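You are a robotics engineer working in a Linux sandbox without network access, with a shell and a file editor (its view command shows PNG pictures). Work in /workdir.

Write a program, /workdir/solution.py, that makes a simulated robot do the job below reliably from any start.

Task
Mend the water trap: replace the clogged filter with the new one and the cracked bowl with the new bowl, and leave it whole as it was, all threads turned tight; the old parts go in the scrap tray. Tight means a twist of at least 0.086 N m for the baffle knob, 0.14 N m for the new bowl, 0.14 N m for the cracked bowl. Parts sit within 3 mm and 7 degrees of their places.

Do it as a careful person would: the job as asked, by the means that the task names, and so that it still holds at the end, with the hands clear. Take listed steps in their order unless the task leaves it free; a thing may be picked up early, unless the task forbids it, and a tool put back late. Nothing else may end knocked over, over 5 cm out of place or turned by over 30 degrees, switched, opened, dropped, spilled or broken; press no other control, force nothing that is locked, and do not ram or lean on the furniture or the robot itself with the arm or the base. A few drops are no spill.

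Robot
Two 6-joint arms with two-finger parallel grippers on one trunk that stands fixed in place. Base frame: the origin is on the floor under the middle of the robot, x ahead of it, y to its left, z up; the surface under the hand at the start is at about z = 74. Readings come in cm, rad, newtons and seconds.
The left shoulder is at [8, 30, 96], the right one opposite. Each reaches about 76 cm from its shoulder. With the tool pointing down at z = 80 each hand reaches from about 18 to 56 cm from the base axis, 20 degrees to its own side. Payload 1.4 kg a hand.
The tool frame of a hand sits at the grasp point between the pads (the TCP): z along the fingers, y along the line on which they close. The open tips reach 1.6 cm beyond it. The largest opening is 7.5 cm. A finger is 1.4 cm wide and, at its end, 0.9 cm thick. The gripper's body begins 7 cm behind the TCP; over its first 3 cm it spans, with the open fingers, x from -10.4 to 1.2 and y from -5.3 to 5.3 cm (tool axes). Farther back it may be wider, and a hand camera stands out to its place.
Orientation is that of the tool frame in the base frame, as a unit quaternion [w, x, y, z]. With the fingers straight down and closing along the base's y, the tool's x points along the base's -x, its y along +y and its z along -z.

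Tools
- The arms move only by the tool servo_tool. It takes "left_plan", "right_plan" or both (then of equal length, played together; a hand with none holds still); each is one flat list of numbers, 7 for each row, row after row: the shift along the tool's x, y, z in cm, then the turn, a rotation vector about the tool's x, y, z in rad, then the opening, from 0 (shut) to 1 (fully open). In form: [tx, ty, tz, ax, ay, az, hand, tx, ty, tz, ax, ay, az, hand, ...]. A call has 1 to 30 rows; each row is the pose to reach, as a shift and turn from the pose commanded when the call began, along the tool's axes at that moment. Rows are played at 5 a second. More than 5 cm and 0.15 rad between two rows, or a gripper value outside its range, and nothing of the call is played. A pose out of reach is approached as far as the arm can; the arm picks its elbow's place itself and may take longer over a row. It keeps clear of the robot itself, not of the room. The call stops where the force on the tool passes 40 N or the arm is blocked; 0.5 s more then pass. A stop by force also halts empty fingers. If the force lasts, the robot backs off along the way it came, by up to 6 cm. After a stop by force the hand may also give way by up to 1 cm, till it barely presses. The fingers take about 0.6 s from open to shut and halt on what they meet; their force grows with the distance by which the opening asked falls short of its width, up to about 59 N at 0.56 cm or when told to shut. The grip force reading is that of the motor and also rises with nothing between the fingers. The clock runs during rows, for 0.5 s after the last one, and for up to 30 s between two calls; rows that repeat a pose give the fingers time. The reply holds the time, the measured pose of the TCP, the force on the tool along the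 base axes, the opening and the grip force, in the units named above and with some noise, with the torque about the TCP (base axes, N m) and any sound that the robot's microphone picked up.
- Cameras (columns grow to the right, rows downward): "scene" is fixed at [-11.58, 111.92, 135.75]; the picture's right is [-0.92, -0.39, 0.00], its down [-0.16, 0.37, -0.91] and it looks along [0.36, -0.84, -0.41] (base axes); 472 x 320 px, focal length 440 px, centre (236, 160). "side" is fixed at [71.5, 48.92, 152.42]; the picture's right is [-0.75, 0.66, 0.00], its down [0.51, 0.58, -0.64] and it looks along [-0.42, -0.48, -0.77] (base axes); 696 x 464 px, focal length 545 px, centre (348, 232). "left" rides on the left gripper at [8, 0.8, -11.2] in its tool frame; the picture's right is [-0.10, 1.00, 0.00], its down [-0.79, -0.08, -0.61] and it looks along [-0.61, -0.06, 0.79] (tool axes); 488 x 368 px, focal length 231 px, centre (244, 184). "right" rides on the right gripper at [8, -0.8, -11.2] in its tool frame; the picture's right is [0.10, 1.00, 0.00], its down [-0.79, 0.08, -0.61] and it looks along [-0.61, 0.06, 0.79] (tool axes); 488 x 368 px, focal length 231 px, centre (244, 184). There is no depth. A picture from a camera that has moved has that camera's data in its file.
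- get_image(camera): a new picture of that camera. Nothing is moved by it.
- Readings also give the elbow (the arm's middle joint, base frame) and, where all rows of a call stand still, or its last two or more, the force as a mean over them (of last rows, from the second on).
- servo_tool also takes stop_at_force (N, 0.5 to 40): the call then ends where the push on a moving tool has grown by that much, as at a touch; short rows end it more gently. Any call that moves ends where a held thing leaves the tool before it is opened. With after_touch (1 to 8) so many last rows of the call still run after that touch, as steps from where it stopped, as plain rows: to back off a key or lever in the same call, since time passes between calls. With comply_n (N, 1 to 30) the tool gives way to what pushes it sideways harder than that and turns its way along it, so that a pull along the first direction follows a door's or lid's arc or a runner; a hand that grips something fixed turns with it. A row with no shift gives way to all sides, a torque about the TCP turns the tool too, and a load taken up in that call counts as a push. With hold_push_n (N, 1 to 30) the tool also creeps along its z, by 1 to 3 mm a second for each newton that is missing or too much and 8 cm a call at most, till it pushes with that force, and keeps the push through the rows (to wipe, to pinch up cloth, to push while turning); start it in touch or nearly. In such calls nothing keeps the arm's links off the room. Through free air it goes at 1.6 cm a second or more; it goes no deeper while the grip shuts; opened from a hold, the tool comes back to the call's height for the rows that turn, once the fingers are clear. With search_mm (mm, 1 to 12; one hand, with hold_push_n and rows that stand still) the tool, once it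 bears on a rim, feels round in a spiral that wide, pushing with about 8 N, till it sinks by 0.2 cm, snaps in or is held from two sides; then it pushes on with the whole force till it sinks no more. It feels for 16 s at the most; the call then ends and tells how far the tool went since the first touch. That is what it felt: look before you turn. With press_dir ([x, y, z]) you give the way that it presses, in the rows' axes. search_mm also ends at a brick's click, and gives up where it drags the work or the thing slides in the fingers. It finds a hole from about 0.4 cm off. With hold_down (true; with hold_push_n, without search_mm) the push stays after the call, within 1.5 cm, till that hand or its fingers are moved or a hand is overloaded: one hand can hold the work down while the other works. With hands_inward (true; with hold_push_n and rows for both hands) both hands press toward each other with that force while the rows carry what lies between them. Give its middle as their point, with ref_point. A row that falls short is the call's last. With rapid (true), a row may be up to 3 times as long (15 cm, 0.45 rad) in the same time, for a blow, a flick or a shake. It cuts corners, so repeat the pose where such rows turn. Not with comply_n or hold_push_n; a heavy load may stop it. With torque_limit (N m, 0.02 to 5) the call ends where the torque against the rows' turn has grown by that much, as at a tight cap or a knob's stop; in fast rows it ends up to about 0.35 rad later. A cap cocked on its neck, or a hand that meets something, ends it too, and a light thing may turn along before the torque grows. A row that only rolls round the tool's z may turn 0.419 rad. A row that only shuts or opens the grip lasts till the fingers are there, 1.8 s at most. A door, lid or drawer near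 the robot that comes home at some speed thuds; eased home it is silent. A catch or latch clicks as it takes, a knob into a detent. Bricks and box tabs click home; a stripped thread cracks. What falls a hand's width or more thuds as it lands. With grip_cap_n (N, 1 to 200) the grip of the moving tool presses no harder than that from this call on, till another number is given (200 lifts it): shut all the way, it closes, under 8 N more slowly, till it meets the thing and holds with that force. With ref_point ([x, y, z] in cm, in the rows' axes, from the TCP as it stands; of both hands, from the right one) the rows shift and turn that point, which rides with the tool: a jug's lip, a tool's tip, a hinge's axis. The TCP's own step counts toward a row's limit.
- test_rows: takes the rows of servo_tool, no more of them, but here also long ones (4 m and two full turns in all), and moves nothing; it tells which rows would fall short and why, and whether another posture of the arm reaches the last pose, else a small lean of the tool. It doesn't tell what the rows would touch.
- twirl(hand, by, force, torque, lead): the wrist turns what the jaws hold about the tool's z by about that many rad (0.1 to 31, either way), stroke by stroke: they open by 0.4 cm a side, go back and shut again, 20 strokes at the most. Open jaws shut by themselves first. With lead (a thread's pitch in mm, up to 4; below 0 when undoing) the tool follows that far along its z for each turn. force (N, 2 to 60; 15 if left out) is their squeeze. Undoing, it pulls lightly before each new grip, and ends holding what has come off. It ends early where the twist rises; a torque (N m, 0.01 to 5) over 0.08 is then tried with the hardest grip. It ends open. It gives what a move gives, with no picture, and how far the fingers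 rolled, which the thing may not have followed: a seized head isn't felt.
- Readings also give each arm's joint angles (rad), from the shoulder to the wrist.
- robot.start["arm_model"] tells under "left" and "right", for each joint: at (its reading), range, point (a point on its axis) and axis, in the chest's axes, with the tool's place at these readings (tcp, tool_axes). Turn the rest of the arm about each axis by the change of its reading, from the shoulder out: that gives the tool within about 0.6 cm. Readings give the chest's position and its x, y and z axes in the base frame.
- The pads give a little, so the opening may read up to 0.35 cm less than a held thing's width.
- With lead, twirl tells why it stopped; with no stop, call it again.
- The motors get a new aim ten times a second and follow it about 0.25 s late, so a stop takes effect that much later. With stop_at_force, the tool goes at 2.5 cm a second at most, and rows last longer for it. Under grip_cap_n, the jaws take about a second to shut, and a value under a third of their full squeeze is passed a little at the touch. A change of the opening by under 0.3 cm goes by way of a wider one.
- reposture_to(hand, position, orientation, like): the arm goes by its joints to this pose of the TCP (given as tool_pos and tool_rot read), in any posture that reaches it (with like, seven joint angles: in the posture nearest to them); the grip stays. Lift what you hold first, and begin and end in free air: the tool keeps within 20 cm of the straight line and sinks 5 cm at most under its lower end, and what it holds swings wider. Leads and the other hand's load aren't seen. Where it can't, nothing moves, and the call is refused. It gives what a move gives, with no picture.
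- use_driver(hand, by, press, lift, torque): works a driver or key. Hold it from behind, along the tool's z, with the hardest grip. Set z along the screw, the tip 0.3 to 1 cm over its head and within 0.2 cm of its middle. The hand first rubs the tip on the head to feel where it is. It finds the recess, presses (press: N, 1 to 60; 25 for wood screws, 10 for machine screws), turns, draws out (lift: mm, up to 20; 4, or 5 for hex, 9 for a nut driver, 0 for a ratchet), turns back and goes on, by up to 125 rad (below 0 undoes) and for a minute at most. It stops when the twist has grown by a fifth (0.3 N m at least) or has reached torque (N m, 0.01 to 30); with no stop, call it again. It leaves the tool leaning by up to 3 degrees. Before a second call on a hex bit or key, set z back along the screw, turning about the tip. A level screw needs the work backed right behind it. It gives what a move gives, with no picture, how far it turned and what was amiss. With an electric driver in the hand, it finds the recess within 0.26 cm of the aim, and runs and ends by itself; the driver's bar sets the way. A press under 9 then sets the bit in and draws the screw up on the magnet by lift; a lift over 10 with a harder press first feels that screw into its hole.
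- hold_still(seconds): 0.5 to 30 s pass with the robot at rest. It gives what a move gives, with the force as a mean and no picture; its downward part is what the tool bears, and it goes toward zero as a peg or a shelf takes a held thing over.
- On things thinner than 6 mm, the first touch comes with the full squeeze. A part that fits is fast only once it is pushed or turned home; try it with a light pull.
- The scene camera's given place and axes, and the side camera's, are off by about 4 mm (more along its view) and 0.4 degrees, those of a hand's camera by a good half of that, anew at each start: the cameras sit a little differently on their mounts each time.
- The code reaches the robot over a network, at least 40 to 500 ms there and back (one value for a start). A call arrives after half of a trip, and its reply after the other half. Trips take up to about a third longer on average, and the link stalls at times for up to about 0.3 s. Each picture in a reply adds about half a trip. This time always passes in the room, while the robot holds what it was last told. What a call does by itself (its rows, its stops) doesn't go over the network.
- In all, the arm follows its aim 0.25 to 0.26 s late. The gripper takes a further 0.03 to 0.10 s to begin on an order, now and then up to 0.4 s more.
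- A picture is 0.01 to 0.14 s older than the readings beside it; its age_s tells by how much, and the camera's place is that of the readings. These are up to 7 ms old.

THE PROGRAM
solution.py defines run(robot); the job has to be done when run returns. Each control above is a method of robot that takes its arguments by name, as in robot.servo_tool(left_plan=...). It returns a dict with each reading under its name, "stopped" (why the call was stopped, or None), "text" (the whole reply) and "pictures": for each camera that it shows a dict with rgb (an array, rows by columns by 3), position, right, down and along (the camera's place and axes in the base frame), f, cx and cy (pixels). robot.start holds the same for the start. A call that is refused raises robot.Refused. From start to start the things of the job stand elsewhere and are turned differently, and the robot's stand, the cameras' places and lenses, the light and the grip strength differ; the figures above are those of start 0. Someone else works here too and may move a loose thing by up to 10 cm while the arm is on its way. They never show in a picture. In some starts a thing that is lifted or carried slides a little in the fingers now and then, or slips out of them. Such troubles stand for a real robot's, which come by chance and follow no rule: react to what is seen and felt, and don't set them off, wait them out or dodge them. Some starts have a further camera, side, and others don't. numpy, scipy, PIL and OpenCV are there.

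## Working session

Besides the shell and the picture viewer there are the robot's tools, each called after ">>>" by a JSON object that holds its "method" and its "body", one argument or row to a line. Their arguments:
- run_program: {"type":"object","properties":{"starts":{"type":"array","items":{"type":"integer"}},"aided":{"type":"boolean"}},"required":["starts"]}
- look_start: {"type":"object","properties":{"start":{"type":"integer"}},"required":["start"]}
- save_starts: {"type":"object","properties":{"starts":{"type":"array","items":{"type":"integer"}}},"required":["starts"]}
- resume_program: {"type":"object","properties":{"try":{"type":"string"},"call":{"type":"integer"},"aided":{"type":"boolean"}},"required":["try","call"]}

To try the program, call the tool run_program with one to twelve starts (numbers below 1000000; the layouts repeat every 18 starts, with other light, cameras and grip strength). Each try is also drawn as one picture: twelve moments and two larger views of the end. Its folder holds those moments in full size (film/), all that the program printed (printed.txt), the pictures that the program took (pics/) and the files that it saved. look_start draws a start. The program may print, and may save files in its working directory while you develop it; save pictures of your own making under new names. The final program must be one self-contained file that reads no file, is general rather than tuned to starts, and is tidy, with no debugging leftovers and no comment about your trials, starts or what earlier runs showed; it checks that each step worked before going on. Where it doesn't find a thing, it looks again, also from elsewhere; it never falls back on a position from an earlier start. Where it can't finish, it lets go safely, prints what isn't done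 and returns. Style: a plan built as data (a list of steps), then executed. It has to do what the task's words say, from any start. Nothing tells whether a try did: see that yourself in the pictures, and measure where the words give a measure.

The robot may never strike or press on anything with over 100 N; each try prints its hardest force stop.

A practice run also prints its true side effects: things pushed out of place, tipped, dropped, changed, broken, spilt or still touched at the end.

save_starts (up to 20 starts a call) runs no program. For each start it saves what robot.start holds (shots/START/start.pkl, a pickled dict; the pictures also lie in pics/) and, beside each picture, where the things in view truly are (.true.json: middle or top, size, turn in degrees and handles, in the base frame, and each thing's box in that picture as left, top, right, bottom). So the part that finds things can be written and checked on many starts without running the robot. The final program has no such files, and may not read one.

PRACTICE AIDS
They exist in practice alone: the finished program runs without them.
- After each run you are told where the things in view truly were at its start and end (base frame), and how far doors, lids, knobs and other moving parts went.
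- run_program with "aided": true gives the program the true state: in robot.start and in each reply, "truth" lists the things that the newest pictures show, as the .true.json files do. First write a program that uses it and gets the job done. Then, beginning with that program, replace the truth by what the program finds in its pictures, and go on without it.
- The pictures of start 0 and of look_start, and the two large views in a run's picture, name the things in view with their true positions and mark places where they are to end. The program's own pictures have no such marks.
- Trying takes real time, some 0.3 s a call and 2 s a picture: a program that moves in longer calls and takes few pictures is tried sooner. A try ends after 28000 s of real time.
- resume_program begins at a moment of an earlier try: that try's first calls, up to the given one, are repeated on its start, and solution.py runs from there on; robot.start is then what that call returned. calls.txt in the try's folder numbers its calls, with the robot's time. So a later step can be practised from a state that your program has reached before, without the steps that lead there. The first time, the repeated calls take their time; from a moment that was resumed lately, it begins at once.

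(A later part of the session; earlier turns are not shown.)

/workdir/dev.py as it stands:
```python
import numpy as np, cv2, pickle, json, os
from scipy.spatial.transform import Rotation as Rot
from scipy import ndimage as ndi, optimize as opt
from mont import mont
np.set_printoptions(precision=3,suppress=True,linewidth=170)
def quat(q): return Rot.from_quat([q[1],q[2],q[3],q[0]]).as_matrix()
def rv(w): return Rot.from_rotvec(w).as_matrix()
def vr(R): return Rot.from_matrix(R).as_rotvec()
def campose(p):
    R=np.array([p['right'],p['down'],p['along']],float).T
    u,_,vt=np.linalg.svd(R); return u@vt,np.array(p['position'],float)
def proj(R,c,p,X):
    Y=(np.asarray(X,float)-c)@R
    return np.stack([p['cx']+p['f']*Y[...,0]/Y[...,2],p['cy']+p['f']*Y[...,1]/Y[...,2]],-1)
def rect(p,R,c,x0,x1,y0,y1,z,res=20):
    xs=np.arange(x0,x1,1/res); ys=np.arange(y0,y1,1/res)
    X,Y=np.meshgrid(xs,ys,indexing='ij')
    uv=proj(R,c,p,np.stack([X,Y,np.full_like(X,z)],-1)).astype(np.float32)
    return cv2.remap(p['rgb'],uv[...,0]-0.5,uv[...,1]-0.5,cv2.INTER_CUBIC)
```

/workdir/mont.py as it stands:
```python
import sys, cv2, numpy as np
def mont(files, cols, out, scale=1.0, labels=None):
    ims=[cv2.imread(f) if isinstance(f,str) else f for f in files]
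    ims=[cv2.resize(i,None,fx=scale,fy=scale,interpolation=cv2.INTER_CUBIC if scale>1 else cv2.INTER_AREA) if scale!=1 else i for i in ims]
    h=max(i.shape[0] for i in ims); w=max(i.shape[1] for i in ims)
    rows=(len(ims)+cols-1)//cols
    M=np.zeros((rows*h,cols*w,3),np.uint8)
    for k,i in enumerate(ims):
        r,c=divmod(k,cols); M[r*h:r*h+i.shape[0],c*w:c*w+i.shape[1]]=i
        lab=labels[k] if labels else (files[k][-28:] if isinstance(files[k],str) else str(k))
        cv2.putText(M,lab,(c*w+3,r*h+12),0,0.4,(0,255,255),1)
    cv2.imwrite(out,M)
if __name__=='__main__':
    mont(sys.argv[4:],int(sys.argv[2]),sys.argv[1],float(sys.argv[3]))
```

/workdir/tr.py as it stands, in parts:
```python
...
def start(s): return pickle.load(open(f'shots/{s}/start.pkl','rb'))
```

View /workdir/view/a.png

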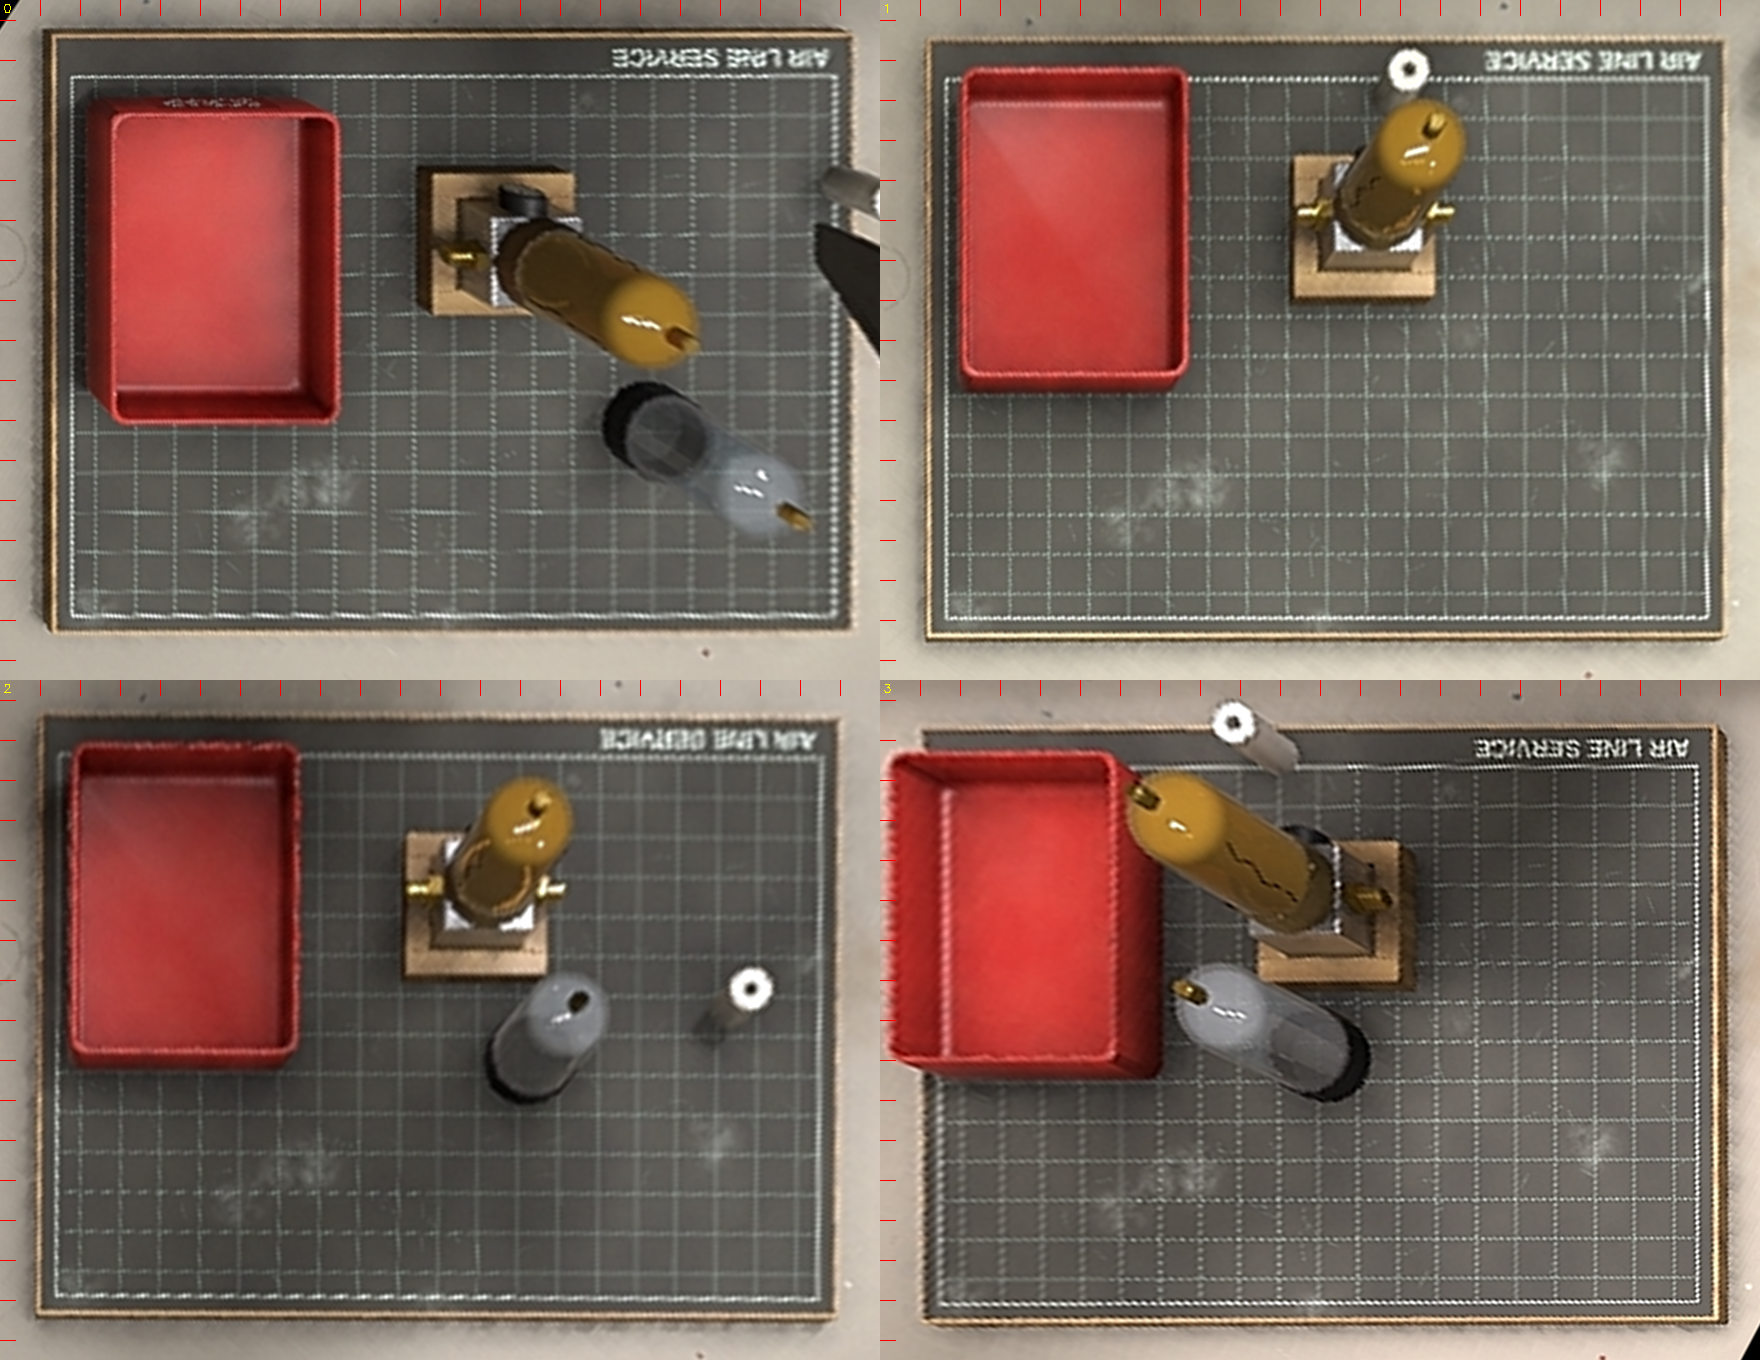

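```bash
cd /workdir; cat >> dev.py <<'E'

def ridges(rgb,sig=1.0):
    g=np.log(rgb.astype(np.float32).mean(2)+12)
    d=lambda o: ndi.gaussian_filter(g,sig,order=o)
    gx,gy,gxx,gyy,gxy=d((0,1)),d((1,0)),d((0,2)),d((2,0)),d((1,1))
    h=np.hypot((gxx-gyy)/2,gxy); lam=(gxx+gyy)/2-h
    s=np.minimum(np.maximum(-lam,0),0.05)
    a=ndi.gaussian_filter((gyy-gxx)/2/(h+1e-6)*s*s,2.0); b=ndi.gaussian_filter(-gxy/(h+1e-6)*s*s,2.0)
    coh=np.hypot(a,b)/(ndi.gaussian_filter(s*s,2.0)+1e-9)
    th=0.5*np.arctan2(b,a); nx,ny=np.cos(th),np.sin(th)
    t=-(gx*nx+gy*ny)/np.minimum(gxx*nx*nx+2*gxy*nx*ny+gyy*ny*ny,-1e-6)
    H,W=g.shape
    yy,xx=np.mgrid[:H,:W].astype(np.float32)
    side=[cv2.remap(ndi.gaussian_filter(g,0.7),xx+k*2.8*nx,yy+k*2.8*ny,cv2.INTER_LINEAR,borderMode=cv2.BORDER_REPLICATE) for k in (-1,1)]
    c=cv2.GaussianBlur(rgb.astype(np.float32),(0,0),1.0)
    sat=(c[...,0]-c[...,1])/(c.mean(2)+10)
    ok=(-lam>0.012)&(np.abs(t*nx)<=0.5)&(np.abs(t*ny)<=0.5)&(coh>0.7)&(np.abs(side[0]-side[1])<0.15)&(sat<0.2)
    ok[:3]=ok[-3:]=False; ok[:,:3]=ok[:,-3:]=False
    return np.stack([xx+t*nx+0.5,yy+t*ny+0.5],-1)[ok].astype(float),np.stack([nx,ny],-1)[ok].astype(float),-lam[ok]
def rays(p,uv): return np.stack([(uv[...,0]-p['cx'])/p['f'],(uv[...,1]-p['cy'])/p['f'],np.ones(uv.shape[:-1])],-1)
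def onplane(R,c,ray,z):
    d=ray@R.T; t=(z-c[2])/np.minimum(d[...,2],-1e-3); return c+d*t[...,None]
E
cat > cal1.py <<'E'
from dev import *
import time,sys
def fitrot(p,R,c,uv,n,B):
    ray=rays(p,uv); tan=np.stack([-n[:,1],n[:,0],0*n[:,0]],-1)
    X=onplane(R,c,ray,75)
    ok=(np.abs(X[:,0]-B[0])<16)&(np.abs(X[:,1]-B[1])<21)
    ray,tan,n=ray[ok],tan[ok],n[ok]
    def res(w):
        A=(rv(w)@R).T
        out=[]
        for k in (0,1):
            v=A[:,k]; d=v[:2]-ray[:,:2]*v[2]; d/=np.linalg.norm(d,axis=1)[:,None]
            out.append((d*n).sum(1))
        return np.where(np.abs(out[0])<np.abs(out[1]),out[0],out[1])
    w=np.zeros(3)
    for fs in (0.1,0.03):
        w=opt.least_squares(res,w,loss='cauchy',f_scale=fs).x
    return rv(w)@R
if __name__=='__main__':
    st,log=pickle.load(open('runs/004_start14/log.pkl','rb'))
    B=[t for t in st['truth'] if t['name']=='repair board'][0]['centre']
    ims=[]
    for k,(h,r,s) in enumerate(log):
        p=r['pictures'][h]; R,c=campose(p); t=time.time()
        uv,n,w=ridges(p['rgb'])
        R2=fitrot(p,R,c,uv,n,B)
        print(h,len(uv),np.degrees(vr(R2@R.T)),round(time.time()-t,2))
        if k in (0,2,5,12):
            im=cv2.resize(p['rgb'][...,::-1],None,fx=2,fy=2)
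            for q in uv: im[int(q[1]*2),int(q[0]*2)]=(0,0,255)
            ims.append(im)
    mont(ims,2,'view/a.png')
E
python3 cal1.py
```

```text
left 1530 [-5.967 -0.736 -1.817] 0.12
left 2072 [-4.862 -0.369 -1.495] 0.11
left 2473 [-2.433 -0.718 -1.249] 0.09
left 3723 [ 0.858  0.593 -1.128] 0.09
left 3226 [-0.773  1.774 -0.547] 0.09
left 3231 [-0.609  0.526 -1.305] 0.09
left 3733 [ 1.109  0.725 -0.814] 0.11
left 2827 [-0.22   1.397 -1.052] 0.09
left 2408 [-2.011 -0.8   -1.584] 0.1
left 2908 [-0.421  0.54  -1.274] 0.1
left 3372 [ 0.719  1.65  -1.759] 0.11
left 2896 [-3.051 -0.367 -1.609] 0.14
left 3321 [-0.152  0.641 -1.791] 0.14
left 3495 [ 0.256  1.175 -2.194] 0.16
left 2122 [-6.509 -0.156 -1.881] 0.15
left 3106 [ 1.796  1.06  -1.183] 0.15
left 3451 [ 1.431  0.688 -1.117] 0.15
left 2688 [ 1.075  1.057 -1.889] 0.15
left 1651 [-3.388 -1.284 -1.657] 0.14
right 2383 [ 2.621 -2.853 -5.366] 0.15
right 2892 [ 2.183 -1.562 -5.155] 0.16
right 2798 [-0.411 -1.817 -5.24 ] 0.16
right 3503 [ 4.135 -2.005 -5.102] 0.16
right 3284 [ 5.731 -0.681 -5.19 ] 0.17
right 3270 [ 4.837 -0.423 -5.229] 0.17
right 3313 [ 4.458 -1.226 -5.239] 0.16
right 2880 [ 6.163 -0.791 -4.516] 0.18
right 3254 [ 3.315 -2.417 -4.801] 0.15
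right 3733 [ 4.044 -2.5   -4.733] 0.13
right 3747 [ 2.324 -2.052 -4.741] 0.11
right 3035 [ 9.286 -6.917 -4.828] 0.1
right 4382 [ 2.873 -3.117 -4.937] 0.12
right 4089 [ 2.275 -3.38  -4.997] 0.12
right 2838 [ 4.57  -3.142 -5.427] 0.1
right 2636 [ 5.463 -2.692 -4.818] 0.1
right 2702 [ 4.209 -2.342 -4.903] 0.1
right 3188 [ 4.84  -1.143 -4.041] 0.11
right 2144 [ 7.104 -1.919 -4.03 ] 0.11
```

View /workdir/view/a.png

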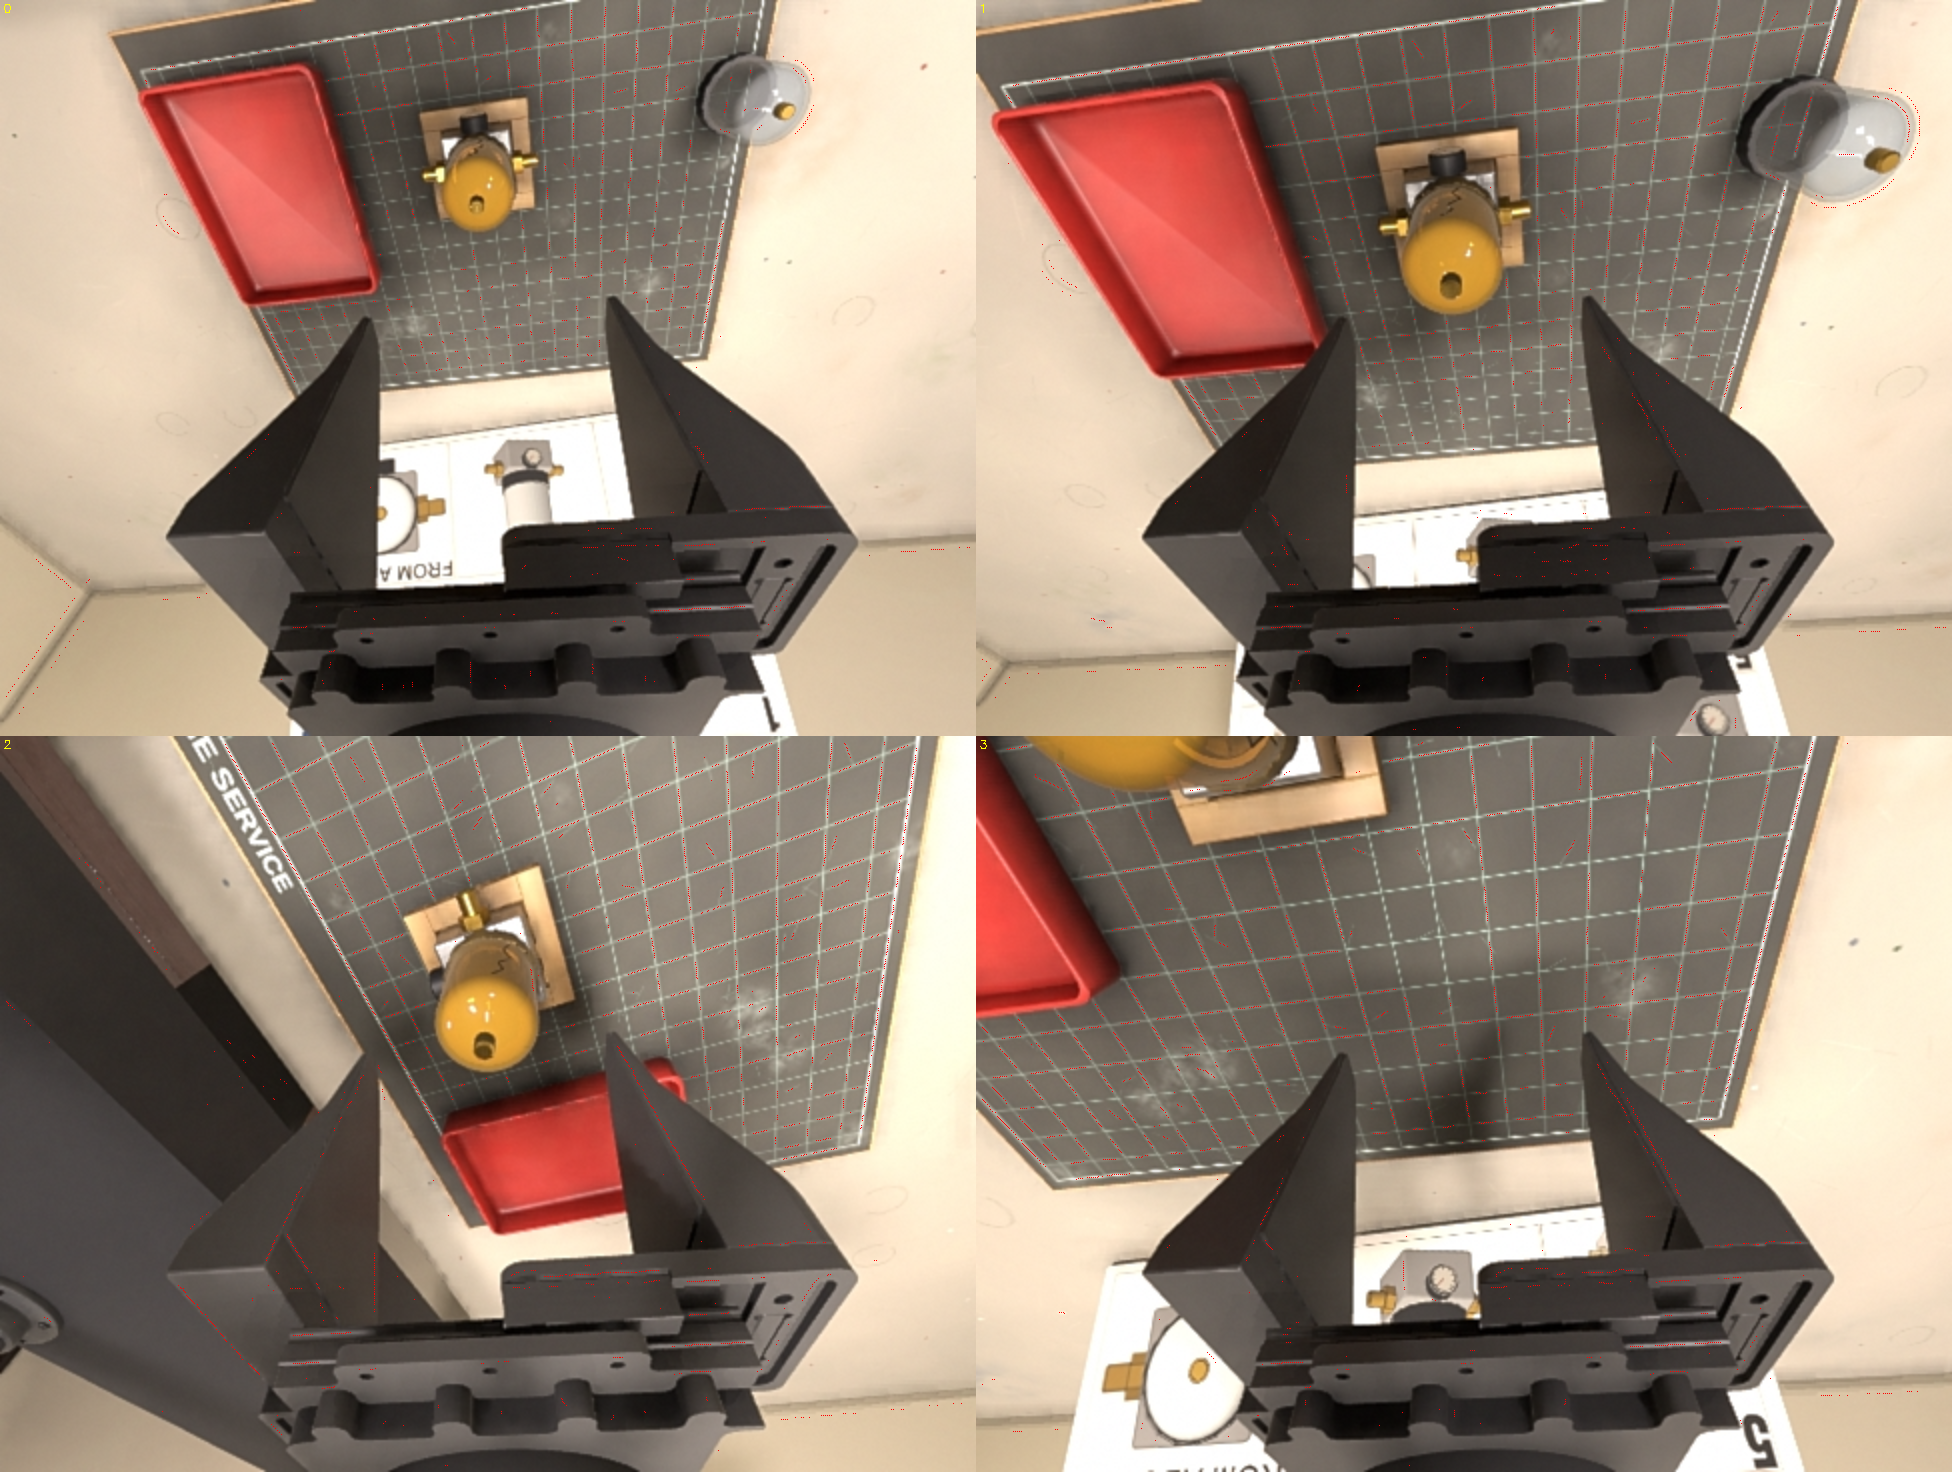

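```bash
cd /workdir; cat > cal2.py <<'E'
from dev import *
import time,sys,itertools
PX,PY=1.98,1.98
def families(p,R,c,uv,n):
    ray=rays(p,uv); out=[]
    for k in (0,1):
        v=R.T[:,k]; d=v[:2]-ray[:,:2]*v[2]; d/=np.linalg.norm(d,axis=1)[:,None]
        out.append(np.abs((d*n).sum(1)))
    fam=np.where(out[0]<out[1],1,0)
    return fam,np.minimum(*out)
def coarse(p,R,c,tcp,uv,n,B,span=9,step=1.5):
    ray=rays(p,uv); X=onplane(R,c,ray,75)
    fam,e=families(p,R,c,uv,n)
    ok=(np.abs(X[:,0]-B[0])<16)&(np.abs(X[:,1]-B[1])<21)&(e<0.3)&(np.linalg.norm(X-c,axis=1)<1.5*(c[2]-75))
    i=np.nonzero(ok)[0]; i=i[::max(1,len(i)//500)]
    g=np.radians(np.arange(-span,span+.01,step))
    W=np.array(list(itertools.product(g,g,g))); Rs=Rot.from_rotvec(W).as_matrix()
    cs=tcp+Rs@(c-tcp); D=np.einsum('kij,nj->kni',Rs,ray[i]@R.T)
    U=np.where(fam[i]==0,D[...,0]/PX,D[...,1]/PY)/-D[...,2]
    best=(0,)
    for dz in (-1.2,-0.6,0,0.6,1.2):
        E=np.exp(2j*np.pi*(U*(cs[:,2:]+dz-75)).astype(np.float32))
        a,b=E[:,fam[i]==0].sum(1),E[:,fam[i]==1].sum(1)
        s=np.abs(a)+np.abs(b); k=s.argmax()
        if s[k]>best[0]: best=(s[k],Rs[k]@R,cs[k]+[0,0,dz],np.angle([a[k],b[k]])/2/np.pi*[PX,PY])
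    return best[0]/len(i),best[1],best[2],best[3]
def icp(p,R,c,uv,n,B,LX,LY,scales=(1.5,0.8,0.4,0.3)):
    ray=rays(p,uv)
    for fs in scales:
        X=onplane(R,c,ray,75); fam,e=families(p,R,c,uv,n)
        ok=(X[:,0]>B[0]+LX[0]-.5)&(X[:,0]<B[0]+LX[-1]+.5)&(X[:,1]>B[1]+LY[0]-.5)&(X[:,1]<B[1]+LY[-1]+.5)&(e<0.25)
        kx=np.abs(X[:,0,None]-B[0]-LX).argmin(1); ky=np.abs(X[:,1,None]-B[1]-LY).argmin(1)
        P=np.where(fam[:,None]==0,np.stack([B[0]+LX[kx],X[:,1],X[:,2]],-1),np.stack([X[:,0],B[1]+LY[ky],X[:,2]],-1))[ok]
        Dd=np.where(fam[:,None]==0,[0,1,0],[1,0,0])[ok]
        def res(x):
            N=np.cross(P-c-x[3:],Dd)@(rv(x[:3])@R)
            return (N*ray[ok]).sum(1)/np.hypot(N[:,0],N[:,1])*p['f']
        o=opt.least_squares(res,np.zeros(6),loss='cauchy',f_scale=fs,x_scale=[.03]*3+[1]*3)
        R=rv(o.x[:3])@R; c=c+o.x[3:]
    r=o.fun
    return R,c,r,fam[ok],onplane(R,c,ray[ok],75)-B
if __name__=='__main__':
    LX=-12.85+PX*np.arange(14); LY=-18.95+PY*np.arange(20)
    A=[]
    for f in ('runs/004_start14/log.pkl','runs/004_start9/log.pkl'):
      st,log=pickle.load(open(f,'rb'))
      B=np.array([t for t in st['truth'] if t['name']=='repair board'][0]['centre'])
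      for k,(h,r,s) in enumerate(log):
        p=r['pictures'][h]; R,c=campose(p); t=time.time(); tcp=np.array(s[h+'_tool_pos'])
        uv,n,w=ridges(p['rgb'])
        sc,R2,c2,ph=coarse(p,R,c,tcp,uv,n,B)
        d=(B[:2]+[LX[0],LY[0]]-c2[:2]-ph+1)%1.98-1; c2[:2]+=d
        R2,c2,res,fam,X=icp(p,R2,c2,uv,n,B,LX,LY)
        tcp2=c2+R2@R.T@(tcp-c)
        print(h,len(uv),round(sc,2),np.degrees(vr(R2@R.T)),tcp2-tcp,(np.abs(res)<.5).mean().round(2),np.median(np.abs(res)).round(2),round(time.time()-t,2))
        A.append((fam,X))
    pickle.dump(A,open('A.pkl','wb'))
E
python3 cal2.py
```

```text
left 1530 0.82 [ 0.038  0.896 -1.235] [ 0.021 -0.831 -0.07 ] 0.93 0.14 0.91
left 2072 0.86 [ 0.133  1.164 -1.147] [ 0.021 -0.591 -0.023] 0.94 0.11 0.8
left 2473 0.88 [ 0.143  1.199 -1.142] [ 0.044 -0.546 -0.034] 0.94 0.11 0.81
left 3723 0.81 [ 0.029  1.038 -0.987] [ 0.177  1.384 -0.099] 0.96 0.1 0.98
left 3226 0.81 [ 0.141  1.287 -1.011] [ 0.297  1.39  -0.159] 0.96 0.08 0.85
left 3231 0.82 [ 0.291  1.592 -0.889] [ 0.311 -0.589 -0.3  ] 0.95 0.1 0.83
left 3733 0.84 [ 0.37   1.838 -0.922] [ 0.265 -0.601 -0.367] 0.94 0.1 0.94
left 2827 0.85 [ 0.282  1.244 -1.611] [ 0.12  -0.717 -0.164] 0.98 0.09 0.86
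left 2408 0.88 [ 0.139  1.118 -1.586] [-0.046 -0.734 -0.072] 0.93 0.11 0.87
left 2908 0.94 [ 0.161  1.383 -1.518] [-0.188 -0.803 -0.065] 0.94 0.11 0.66
left 3372 0.87 [ 0.178  1.564 -1.516] [-0.163 -0.823 -0.111] 0.95 0.12 0.67
left 2896 0.82 [-0.104  1.07  -1.393] [ 0.044 -0.866 -0.048] 0.92 0.13 0.91
left 3321 0.85 [-0.421  1.223 -1.334] [-0.005 -0.793  0.086] 0.9 0.13 1.08
left 3495 0.88 [-0.564  1.146 -1.313] [ 0.055  1.046 -0.063] 0.94 0.13 0.97
left 2122 0.87 [-0.366  0.884 -1.437] [-0.122  0.92   0.067] 0.95 0.11 0.84
left 3106 0.82 [ 0.007  1.215 -1.075] [ 0.304 -0.589 -0.136] 0.96 0.09 0.88
left 3451 0.77 [-0.445  1.108 -1.012] [ 0.262 -0.874 -0.075] 0.94 0.11 0.75
left 2688 0.85 [ 0.389  0.968 -1.862] [-0.128  1.219 -0.204] 0.98 0.09 0.95
left 1651 0.77 [-0.605  0.719 -1.429] [0.077 0.889 0.071] 0.93 0.11 0.81
right 2383 0.85 [ 4.237 -2.036 -4.966] [1.308 0.362 0.109] 0.91 0.15 0.77
right 2892 0.86 [ 4.045 -1.994 -5.077] [-0.591  0.309 -0.029] 0.91 0.12 0.75
right 2798 0.85 [ 4.318 -1.676 -4.957] [-0.503  0.308  0.149] 0.91 0.14 0.78
right 3503 0.86 [ 4.519 -1.63  -5.183] [-0.875  0.379 -0.121] 0.94 0.11 0.67
right 3284 0.88 [ 4.639 -1.161 -5.241] [ 0.733  0.277 -0.262] 0.96 0.11 0.91
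right 3270 0.86 [ 4.284 -0.94  -5.374] [ 0.612  0.059 -0.319] 0.95 0.1 0.9
right 3313 0.84 [ 4.414 -0.323 -5.223] [ 0.593 -0.153 -0.093] 0.93 0.1 0.95
right 2880 0.85 [ 4.683 -0.903 -4.544] [ 0.518  0.391 -0.097] 0.97 0.1 0.84
right 3254 0.89 [ 3.829 -2.084 -4.743] [-0.704  0.443 -0.083] 0.91 0.14 0.76
right 3733 0.88 [ 3.794 -1.846 -4.701] [-0.43   0.297  0.244] 0.94 0.1 0.79
right 3747 0.84 [ 3.745 -1.575 -4.735] [-0.196 -0.009  0.454] 0.95 0.1 0.74
right 3035 0.56 [ 8.117 -6.193 -4.775] [-1.109 -0.668  2.872] 0.9 0.1 0.78
right 4382 0.87 [ 3.84  -2.715 -4.878] [-0.398  0.058  0.04 ] 0.94 0.13 0.75
right 4089 0.81 [ 3.915 -2.733 -4.86 ] [-0.485 -0.044  0.001] 0.92 0.14 0.72
right 2838 0.86 [ 2.973 -2.408 -5.137] [-0.638 -0.041 -0.311] 0.92 0.12 0.73
right 2636 0.85 [ 5.233 -2.368 -5.018] [-0.488  0.482  0.434] 0.91 0.11 0.78
right 2702 0.85 [ 4.495 -1.901 -5.004] [-0.683  0.195  0.047] 0.91 0.1 0.77
right 3188 0.88 [ 5.137 -1.255 -4.091] [0.952 0.306 0.435] 0.94 0.09 0.7
right 2144 0.8 [ 4.446 -2.322 -4.434] [-0.691  0.296  0.19 ] 0.89 0.11 0.85
left 1759 0.9 [ 3.638 -0.824 -0.606] [ 0.648 -0.33  -0.205] 0.94 0.15 0.74
left 2000 0.89 [ 3.702 -0.593 -0.672] [ 0.662 -0.122 -0.157] 0.95 0.12 0.88
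left 2335 0.88 [ 3.672 -0.533 -0.636] [ 0.717 -0.116 -0.17 ] 0.94 0.11 0.72
left 3412 0.85 [ 3.653 -0.84  -0.534] [ 0.802 -0.235 -0.063] 0.93 0.11 0.67
left 3406 0.84 [ 3.603 -0.946 -0.55 ] [ 0.925 -0.337  0.058] 0.97 0.09 0.68
left 3287 0.83 [ 3.803 -0.955 -0.603] [ 0.898 -0.278  0.026] 0.95 0.1 0.82
left 3939 0.86 [ 3.802 -1.031 -0.502] [ 0.855 -0.212 -0.072] 0.94 0.1 0.81
left 3086 0.82 [ 3.679 -1.01  -0.909] [ 0.705 -0.438  0.07 ] 0.97 0.09 0.83
left 2417 0.92 [ 3.662 -0.532 -1.162] [ 0.519 -0.276 -0.264] 0.95 0.1 1.01
left 2922 0.85 [ 3.731 -0.395 -1.014] [ 0.389 -0.245 -0.422] 0.93 0.11 0.96
left 3323 0.84 [ 3.578 -0.34  -0.953] [ 0.388 -0.198 -0.483] 0.95 0.13 1.02
left 3149 0.78 [ 3.809  0.097 -0.471] [ 0.198 -0.368 -0.644] 0.91 0.13 1.07
left 2883 0.79 [ 3.351  0.309 -1.045] [ 0.442 -0.552 -0.094] 0.84 0.14 0.85
left 2981 0.89 [ 3.498  0.413 -0.585] [ 0.528 -0.413 -0.266] 0.92 0.13 0.93
left 2284 0.83 [ 3.68   0.157 -0.601] [ 0.495 -0.234 -0.146] 0.88 0.12 0.93
left 2903 0.8 [ 3.399 -0.736 -0.408] [ 0.719 -0.336 -0.173] 0.93 0.09 0.9
left 2950 0.79 [ 3.419 -0.762 -0.53 ] [ 0.661 -0.382 -0.17 ] 0.94 0.09 0.9
left 3023 0.86 [ 3.652  0.106 -0.226] [ 0.356 -0.377 -0.303] 0.94 0.11 0.99
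left 1984 0.86 [ 3.683 -0.264 -0.936] [ 0.521 -0.588 -0.04 ] 0.94 0.1 1.18
right 2300 0.81 [ 2.36  -0.544  0.956] [ 0.175  1.265 -0.423] 0.92 0.12 1.27
right 2681 0.82 [ 2.432 -0.512  0.991] [ 0.219  1.134 -0.458] 0.93 0.11 1.12
right 3099 0.81 [ 2.425 -0.476  1.146] [ 0.174  1.173 -0.448] 0.93 0.12 0.97
right 3532 0.86 [ 2.436 -0.31   0.783] [ 0.234 -0.6   -0.572] 0.95 0.1 0.84
right 3262 0.84 [2.314 0.046 0.741] [ 0.043 -0.272 -0.636] 0.97 0.1 0.81
right 3222 0.83 [1.911 0.407 0.701] [-0.357 -0.222 -0.764] 0.96 0.1 0.9
right 3138 0.84 [1.822 0.455 0.764] [-0.684 -0.249 -0.661] 0.92 0.1 0.88
right 3027 0.84 [2.218 0.105 1.411] [-0.17  -0.113 -0.559] 0.95 0.1 0.75
right 3116 0.84 [ 2.355 -0.529  1.284] [ 0.137 -0.752 -0.483] 0.89 0.12 0.77
right 3899 0.87 [ 2.199 -0.732  1.326] [-0.057  0.902 -0.399] 0.96 0.11 0.78
right 3929 0.85 [ 2.125 -0.59   1.059] [-0.231  0.719 -0.225] 0.95 0.11 0.73
right 3454 0.74 [ 2.383 -0.966  1.247] [ 0.275  1.095 -0.429] 0.93 0.13 0.81
right 4168 0.8 [ 2.483 -1.088  1.144] [ 0.396  0.996 -0.403] 0.93 0.13 0.93
right 3732 0.81 [ 2.524 -1.161  1.067] [ 0.416  1.065 -0.565] 0.93 0.13 1.02
right 2642 0.78 [ 2.199 -1.239  0.996] [ 0.378  1.08  -0.231] 0.95 0.11 1.05
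right 3979 0.76 [ 2.374 -0.389  0.915] [ 0.289 -0.663 -0.647] 0.92 0.1 0.94
right 4056 0.77 [ 2.557 -0.549  1.045] [ 0.212  1.52  -0.706] 0.96 0.1 0.75
right 3224 0.81 [ 1.819 -0.999  1.957] [ 0.216 -0.504  0.052] 0.93 0.1 1.04
right 2233 0.79 [ 2.52  -1.287  1.11 ] [ 0.363  1.322 -0.46 ] 0.92 0.1 1.17
```

```bash
cd /workdir; python3 -c "
from dev import *
A=pickle.load(open('A.pkl','rb'))
for ax in (0,1):
  for k in (0,1,2,6,7,9,10,38,39,40,44,46):
    fam,X=A[k]; v=np.sort(X[fam==ax,ax])
    h,e=np.histogram(v,np.arange(-22,22,0.02)); h=ndi.gaussian_filter1d(h.astype(float),2)
    pk=[i for i in range(1,len(h)-1) if h[i]>h[i-1] and h[i]>=h[i+1] and h[i]>1.2]
    print(ax,k,np.array([np.median(v[np.abs(v-e[i]-.01)<.1]) for i in pk]).round(2))
"
```

```text
0 0 [-12.84 -10.87  -8.9   -6.93   3.04   4.96   6.95   8.87  10.88  12.85]
0 1 [-12.84 -10.87  -8.9   -6.91   2.99   4.95   6.89  12.88]
0 2 [-12.84 -10.87  -8.9   -7.9   -6.91  -4.94   1.01   2.99   4.95   6.89]
0 6 [-12.84 -10.87  -8.88  -7.87  -6.9   -4.92  -3.29  -2.95  -0.97   1.     2.98   4.97   6.95   8.93  10.9 ]
0 7 [-12.84 -10.87  -8.88  -6.9   -0.97   1.01   2.98   4.96   6.95   8.93  10.91  12.89]
0 9 [-12.84 -10.87  -8.89  -6.91  -4.93  -2.96  -0.99   0.99   2.97   4.96   6.94   8.92  10.89  12.88]
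0 10 [-12.84 -10.86  -8.88  -6.9   -4.92  -2.95  -0.98   0.99   2.98   4.96   6.95   7.89   8.93  10.9   12.88]
0 38 [-12.84 -10.87  -8.89  -6.91   4.95   6.92   8.88  10.89  12.86]
0 39 [-12.84 -10.87  -8.89  -6.91   2.98   4.95   6.89   8.86  12.86]
0 40 [-12.84 -10.87  -8.89  -7.87  -6.91  -4.94   2.97   4.94   6.89   8.85]
0 44 [-12.84 -10.87  -8.88  -6.9   -4.92  -2.95  -0.98   1.     2.98   4.97   5.4    6.95   8.93   9.23  10.9   12.88]
0 46 [-12.84 -10.87  -8.89  -6.91   2.98   4.95   6.92]
1 0 [-19.04 -17.01  -9.11  -7.05  -5.11  -3.1   -1.13   0.83   2.86   4.79   6.79   8.77  10.75  12.73  14.72  16.74  17.84]
1 1 [-19.05 -17.02  -7.06  -5.11  -3.11  -1.13   0.84   2.84   4.8    6.8    8.77  10.74  12.75  14.7   16.7   17.84]
1 2 [-19.04 -17.02  -7.06  -5.12  -3.11  -1.13   0.84   2.85   4.8    6.8    8.77  10.74  12.75  14.7   16.7   17.86]
1 6 [-18.96 -16.95 -15.01 -13.   -11.03 -10.01  -9.05  -8.62  -7.06  -5.11  -3.11  -1.13   0.84   2.85   4.79   6.8    8.77  10.75  12.75  14.71  16.72  17.88  19.  ]
1 7 [-7.09 -5.14 -3.13 -1.15  0.83  2.84  4.79  6.8   8.78 10.75]
1 9 [-18.99 -16.98 -15.02 -13.02 -11.04  -9.06  -7.06  -5.11  -3.11  -1.42  -1.14   0.84   2.85   4.81   6.81   8.78  10.75  12.75  14.71  16.72  17.86]
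1 10 [-15.03 -13.02 -11.04  -9.06  -7.06  -5.11  -3.1   -1.12   0.85   2.86   4.81   6.82   8.78  10.75  12.76  14.71  16.74  17.83]
1 38 [-19.03 -17.   -14.99 -12.99  -9.08  -7.05  -5.12  -3.11  -1.14   0.82   2.84   4.8    6.82   8.77  10.74  12.76  14.7   16.72  17.84]
1 39 [-19.04 -17.02 -15.01 -13.03 -11.05  -9.04  -7.05  -5.11  -3.11  -1.14   0.84   2.85   4.79   6.8    8.78  10.74  12.75  14.7   16.7   17.83]
1 40 [-19.02 -16.98 -15.03 -13.01  -9.05  -7.05  -5.8   -5.11  -3.11  -1.13   0.84   2.84   4.8    6.81   8.77  10.74  12.75  14.69  16.7   17.86]
1 44 [-18.96 -16.96 -15.01 -13.   -11.03 -10.01  -9.05  -7.06  -5.12  -3.11  -1.14   0.84   2.85   4.79   6.8    8.77  10.42  10.75  12.76  14.71  16.72  17.88]
1 46 [-19.04 -17.01 -15.05 -13.01  -7.06  -5.12  -3.11  -1.13   0.84   1.25   2.85   4.8    6.8    8.77  10.75  12.75  14.69  16.7   17.85]
```

```bash
cd /workdir; cat > solution.py <<'E'
import numpy as np, pickle, time, os
from scipy.spatial.transform import Rotation as Rot

def quat(q): return Rot.from_quat([q[1],q[2],q[3],q[0]]).as_matrix()
DOWN=np.diag([-1.,1,-1])
def Rz(a): return Rot.from_rotvec([0,0,a]).as_matrix()
def Ry(a): return Rot.from_rotvec([0,a,0]).as_matrix()
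def Rx(a): return Rot.from_rotvec([a,0,0]).as_matrix()

def run(robot):
    log=[]
    cmd={h:(np.array(robot.start[h+'_tool_pos']),quat(robot.start[h+'_tool_rot'])) for h in ('left','right')}
    def move(targets,speed=2.5,hold=1):
        n=1; D={}
        for h,(p,R) in targets.items():
            p0,R0=cmd[h]
            d=R0.T@(np.array(p)-p0); w=Rot.from_matrix(R0.T@R).as_rotvec(); D[h]=d,w
            n=int(max(n,np.ceil(np.linalg.norm(d)/speed),np.ceil(np.linalg.norm(w)/0.052/speed)))
        kw={}
        for h,(d,w) in D.items():
            rows=[]
            for i in range(1,n+1): rows+=list(d*i/n)+list(w*i/n)+[1]
            rows+=rows[-7:]*hold
            kw[h+'_plan']=[float(x) for x in rows]; cmd[h]=(np.array(targets[h][0],float),targets[h][1])
        r=robot.servo_tool(**kw)
        x=[l for l in r['text'].split('\n') if not l.startswith(('left','right','chest','t:')) or 'reach' in l]
        if x: print(x)
        log.append((dict(cmd),r))
    M=np.diag([1,-1,1])
    def both(p,R,**k): move({'left':(p,R),'right':(M@p,M@R@M)},**k)
    rng=np.random.default_rng(0)
    P=np.array([36,28,90.]); both(P,DOWN)
    for ax in (2,0,1):
        for s in [1]*5+[-1]*9+[1]*4:
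            P=P+np.eye(3)[ax]*0.5*s; both(P,DOWN,hold=0)
    for k in range(25):
        P=np.array([36,28,90.])+rng.uniform(-1,1,3)*[8,6,3]
        both(P,Rz(rng.uniform(-1,1))@Ry(rng.uniform(-.3,0))@Rx(rng.uniform(-.2,.2))@DOWN,speed=rng.choice([1,2.5]),hold=int(rng.choice([0,2])))
        if k%4==0: log.append((dict(cmd),robot.hold_still(seconds=2)))
    pickle.dump((robot.start,log),open('log.pkl','wb'))
E
```

```text
(no output)
```

>>> {"method": "run_program", "body": {
  "starts": [15,2]
}}

```text
start 15: the program ran to its end; ended at 132 s after 87 calls; force stops 0; side effects: none; picture: runs/005_start15/film.png
truly, at the start (base frame, cm): new filter middle [39.9, -7.2, 76.2], turned 138.0 degrees; new bowl middle [34.8, 9.7, 78.6], turned 52.0 degrees; cracked bowl middle [30.5, -8.5, 81.6], turned -90.0 degrees; scrap tray top [31.0, -23.0, 75.4], turned -90.0 degrees; scrap tray middle [31.0, -23.0, 76.2], turned -90.0 degrees; water trap head middle [30.1, -8.5, 78.7], turned -90.0 degrees; repair board middle [35.5, -10.0, 75.0], turned -90.0 degrees; trap leaflet middle [68.9, -10.4, 87.3], turned -94.0 degrees
truly, at the end (base frame, cm): new filter middle [39.9, -7.2, 76.2], turned 138.0 degrees; new bowl middle [34.8, 9.7, 78.6], turned 52.0 degrees; cracked bowl middle [30.5, -8.5, 81.6], turned -90.0 degrees; scrap tray top [31.0, -23.0, 75.4], turned -90.0 degrees; scrap tray middle [31.0, -23.0, 76.2], turned -90.0 degrees; repair board middle [35.5, -10.0, 75.0], turned -90.0 degrees; water trap head middle [30.1, -8.5, 78.7], turned -90.0 degrees; trap leaflet middle [68.9, -10.4, 87.3], turned -94.0 degrees

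start 2: the program ran to its end; ended at 140 s after 87 calls; force stops 0; side effects: none; picture: runs/005_start2/film.png
truly, at the start (base frame, cm): new filter middle [22.1, -6.9, 76.2], turned -167.0 degrees; new bowl middle [37.3, -4.5, 78.6], turned 55.0 degrees; cracked bowl middle [30.5, -3.5, 81.6], turned -90.0 degrees; scrap tray top [31.0, -18.0, 75.4], turned -90.0 degrees; water trap head middle [30.0, -3.5, 78.7], turned -90.0 degrees; repair board middle [35.5, -5.0, 75.0], turned -90.0 degrees; scrap tray middle [31.0, -18.0, 76.2], turned -90.0 degrees; trap leaflet middle [66.3, -5.6, 87.3], turned -91.0 degrees
truly, at the end (base frame, cm): new filter middle [22.1, -6.9, 76.2], turned -167.0 degrees; new bowl middle [37.3, -4.5, 78.6], turned 55.0 degrees; cracked bowl middle [30.5, -3.5, 81.6], turned -90.0 degrees; scrap tray top [31.0, -18.0, 75.4], turned -90.0 degrees; scrap tray middle [31.0, -18.0, 76.2], turned -90.0 degrees; repair board middle [35.5, -5.0, 75.0], turned -90.0 degrees; water trap head middle [30.0, -3.5, 78.7], turned -90.0 degrees; trap leaflet middle [66.3, -5.6, 87.3], turned -91.0 degrees
```

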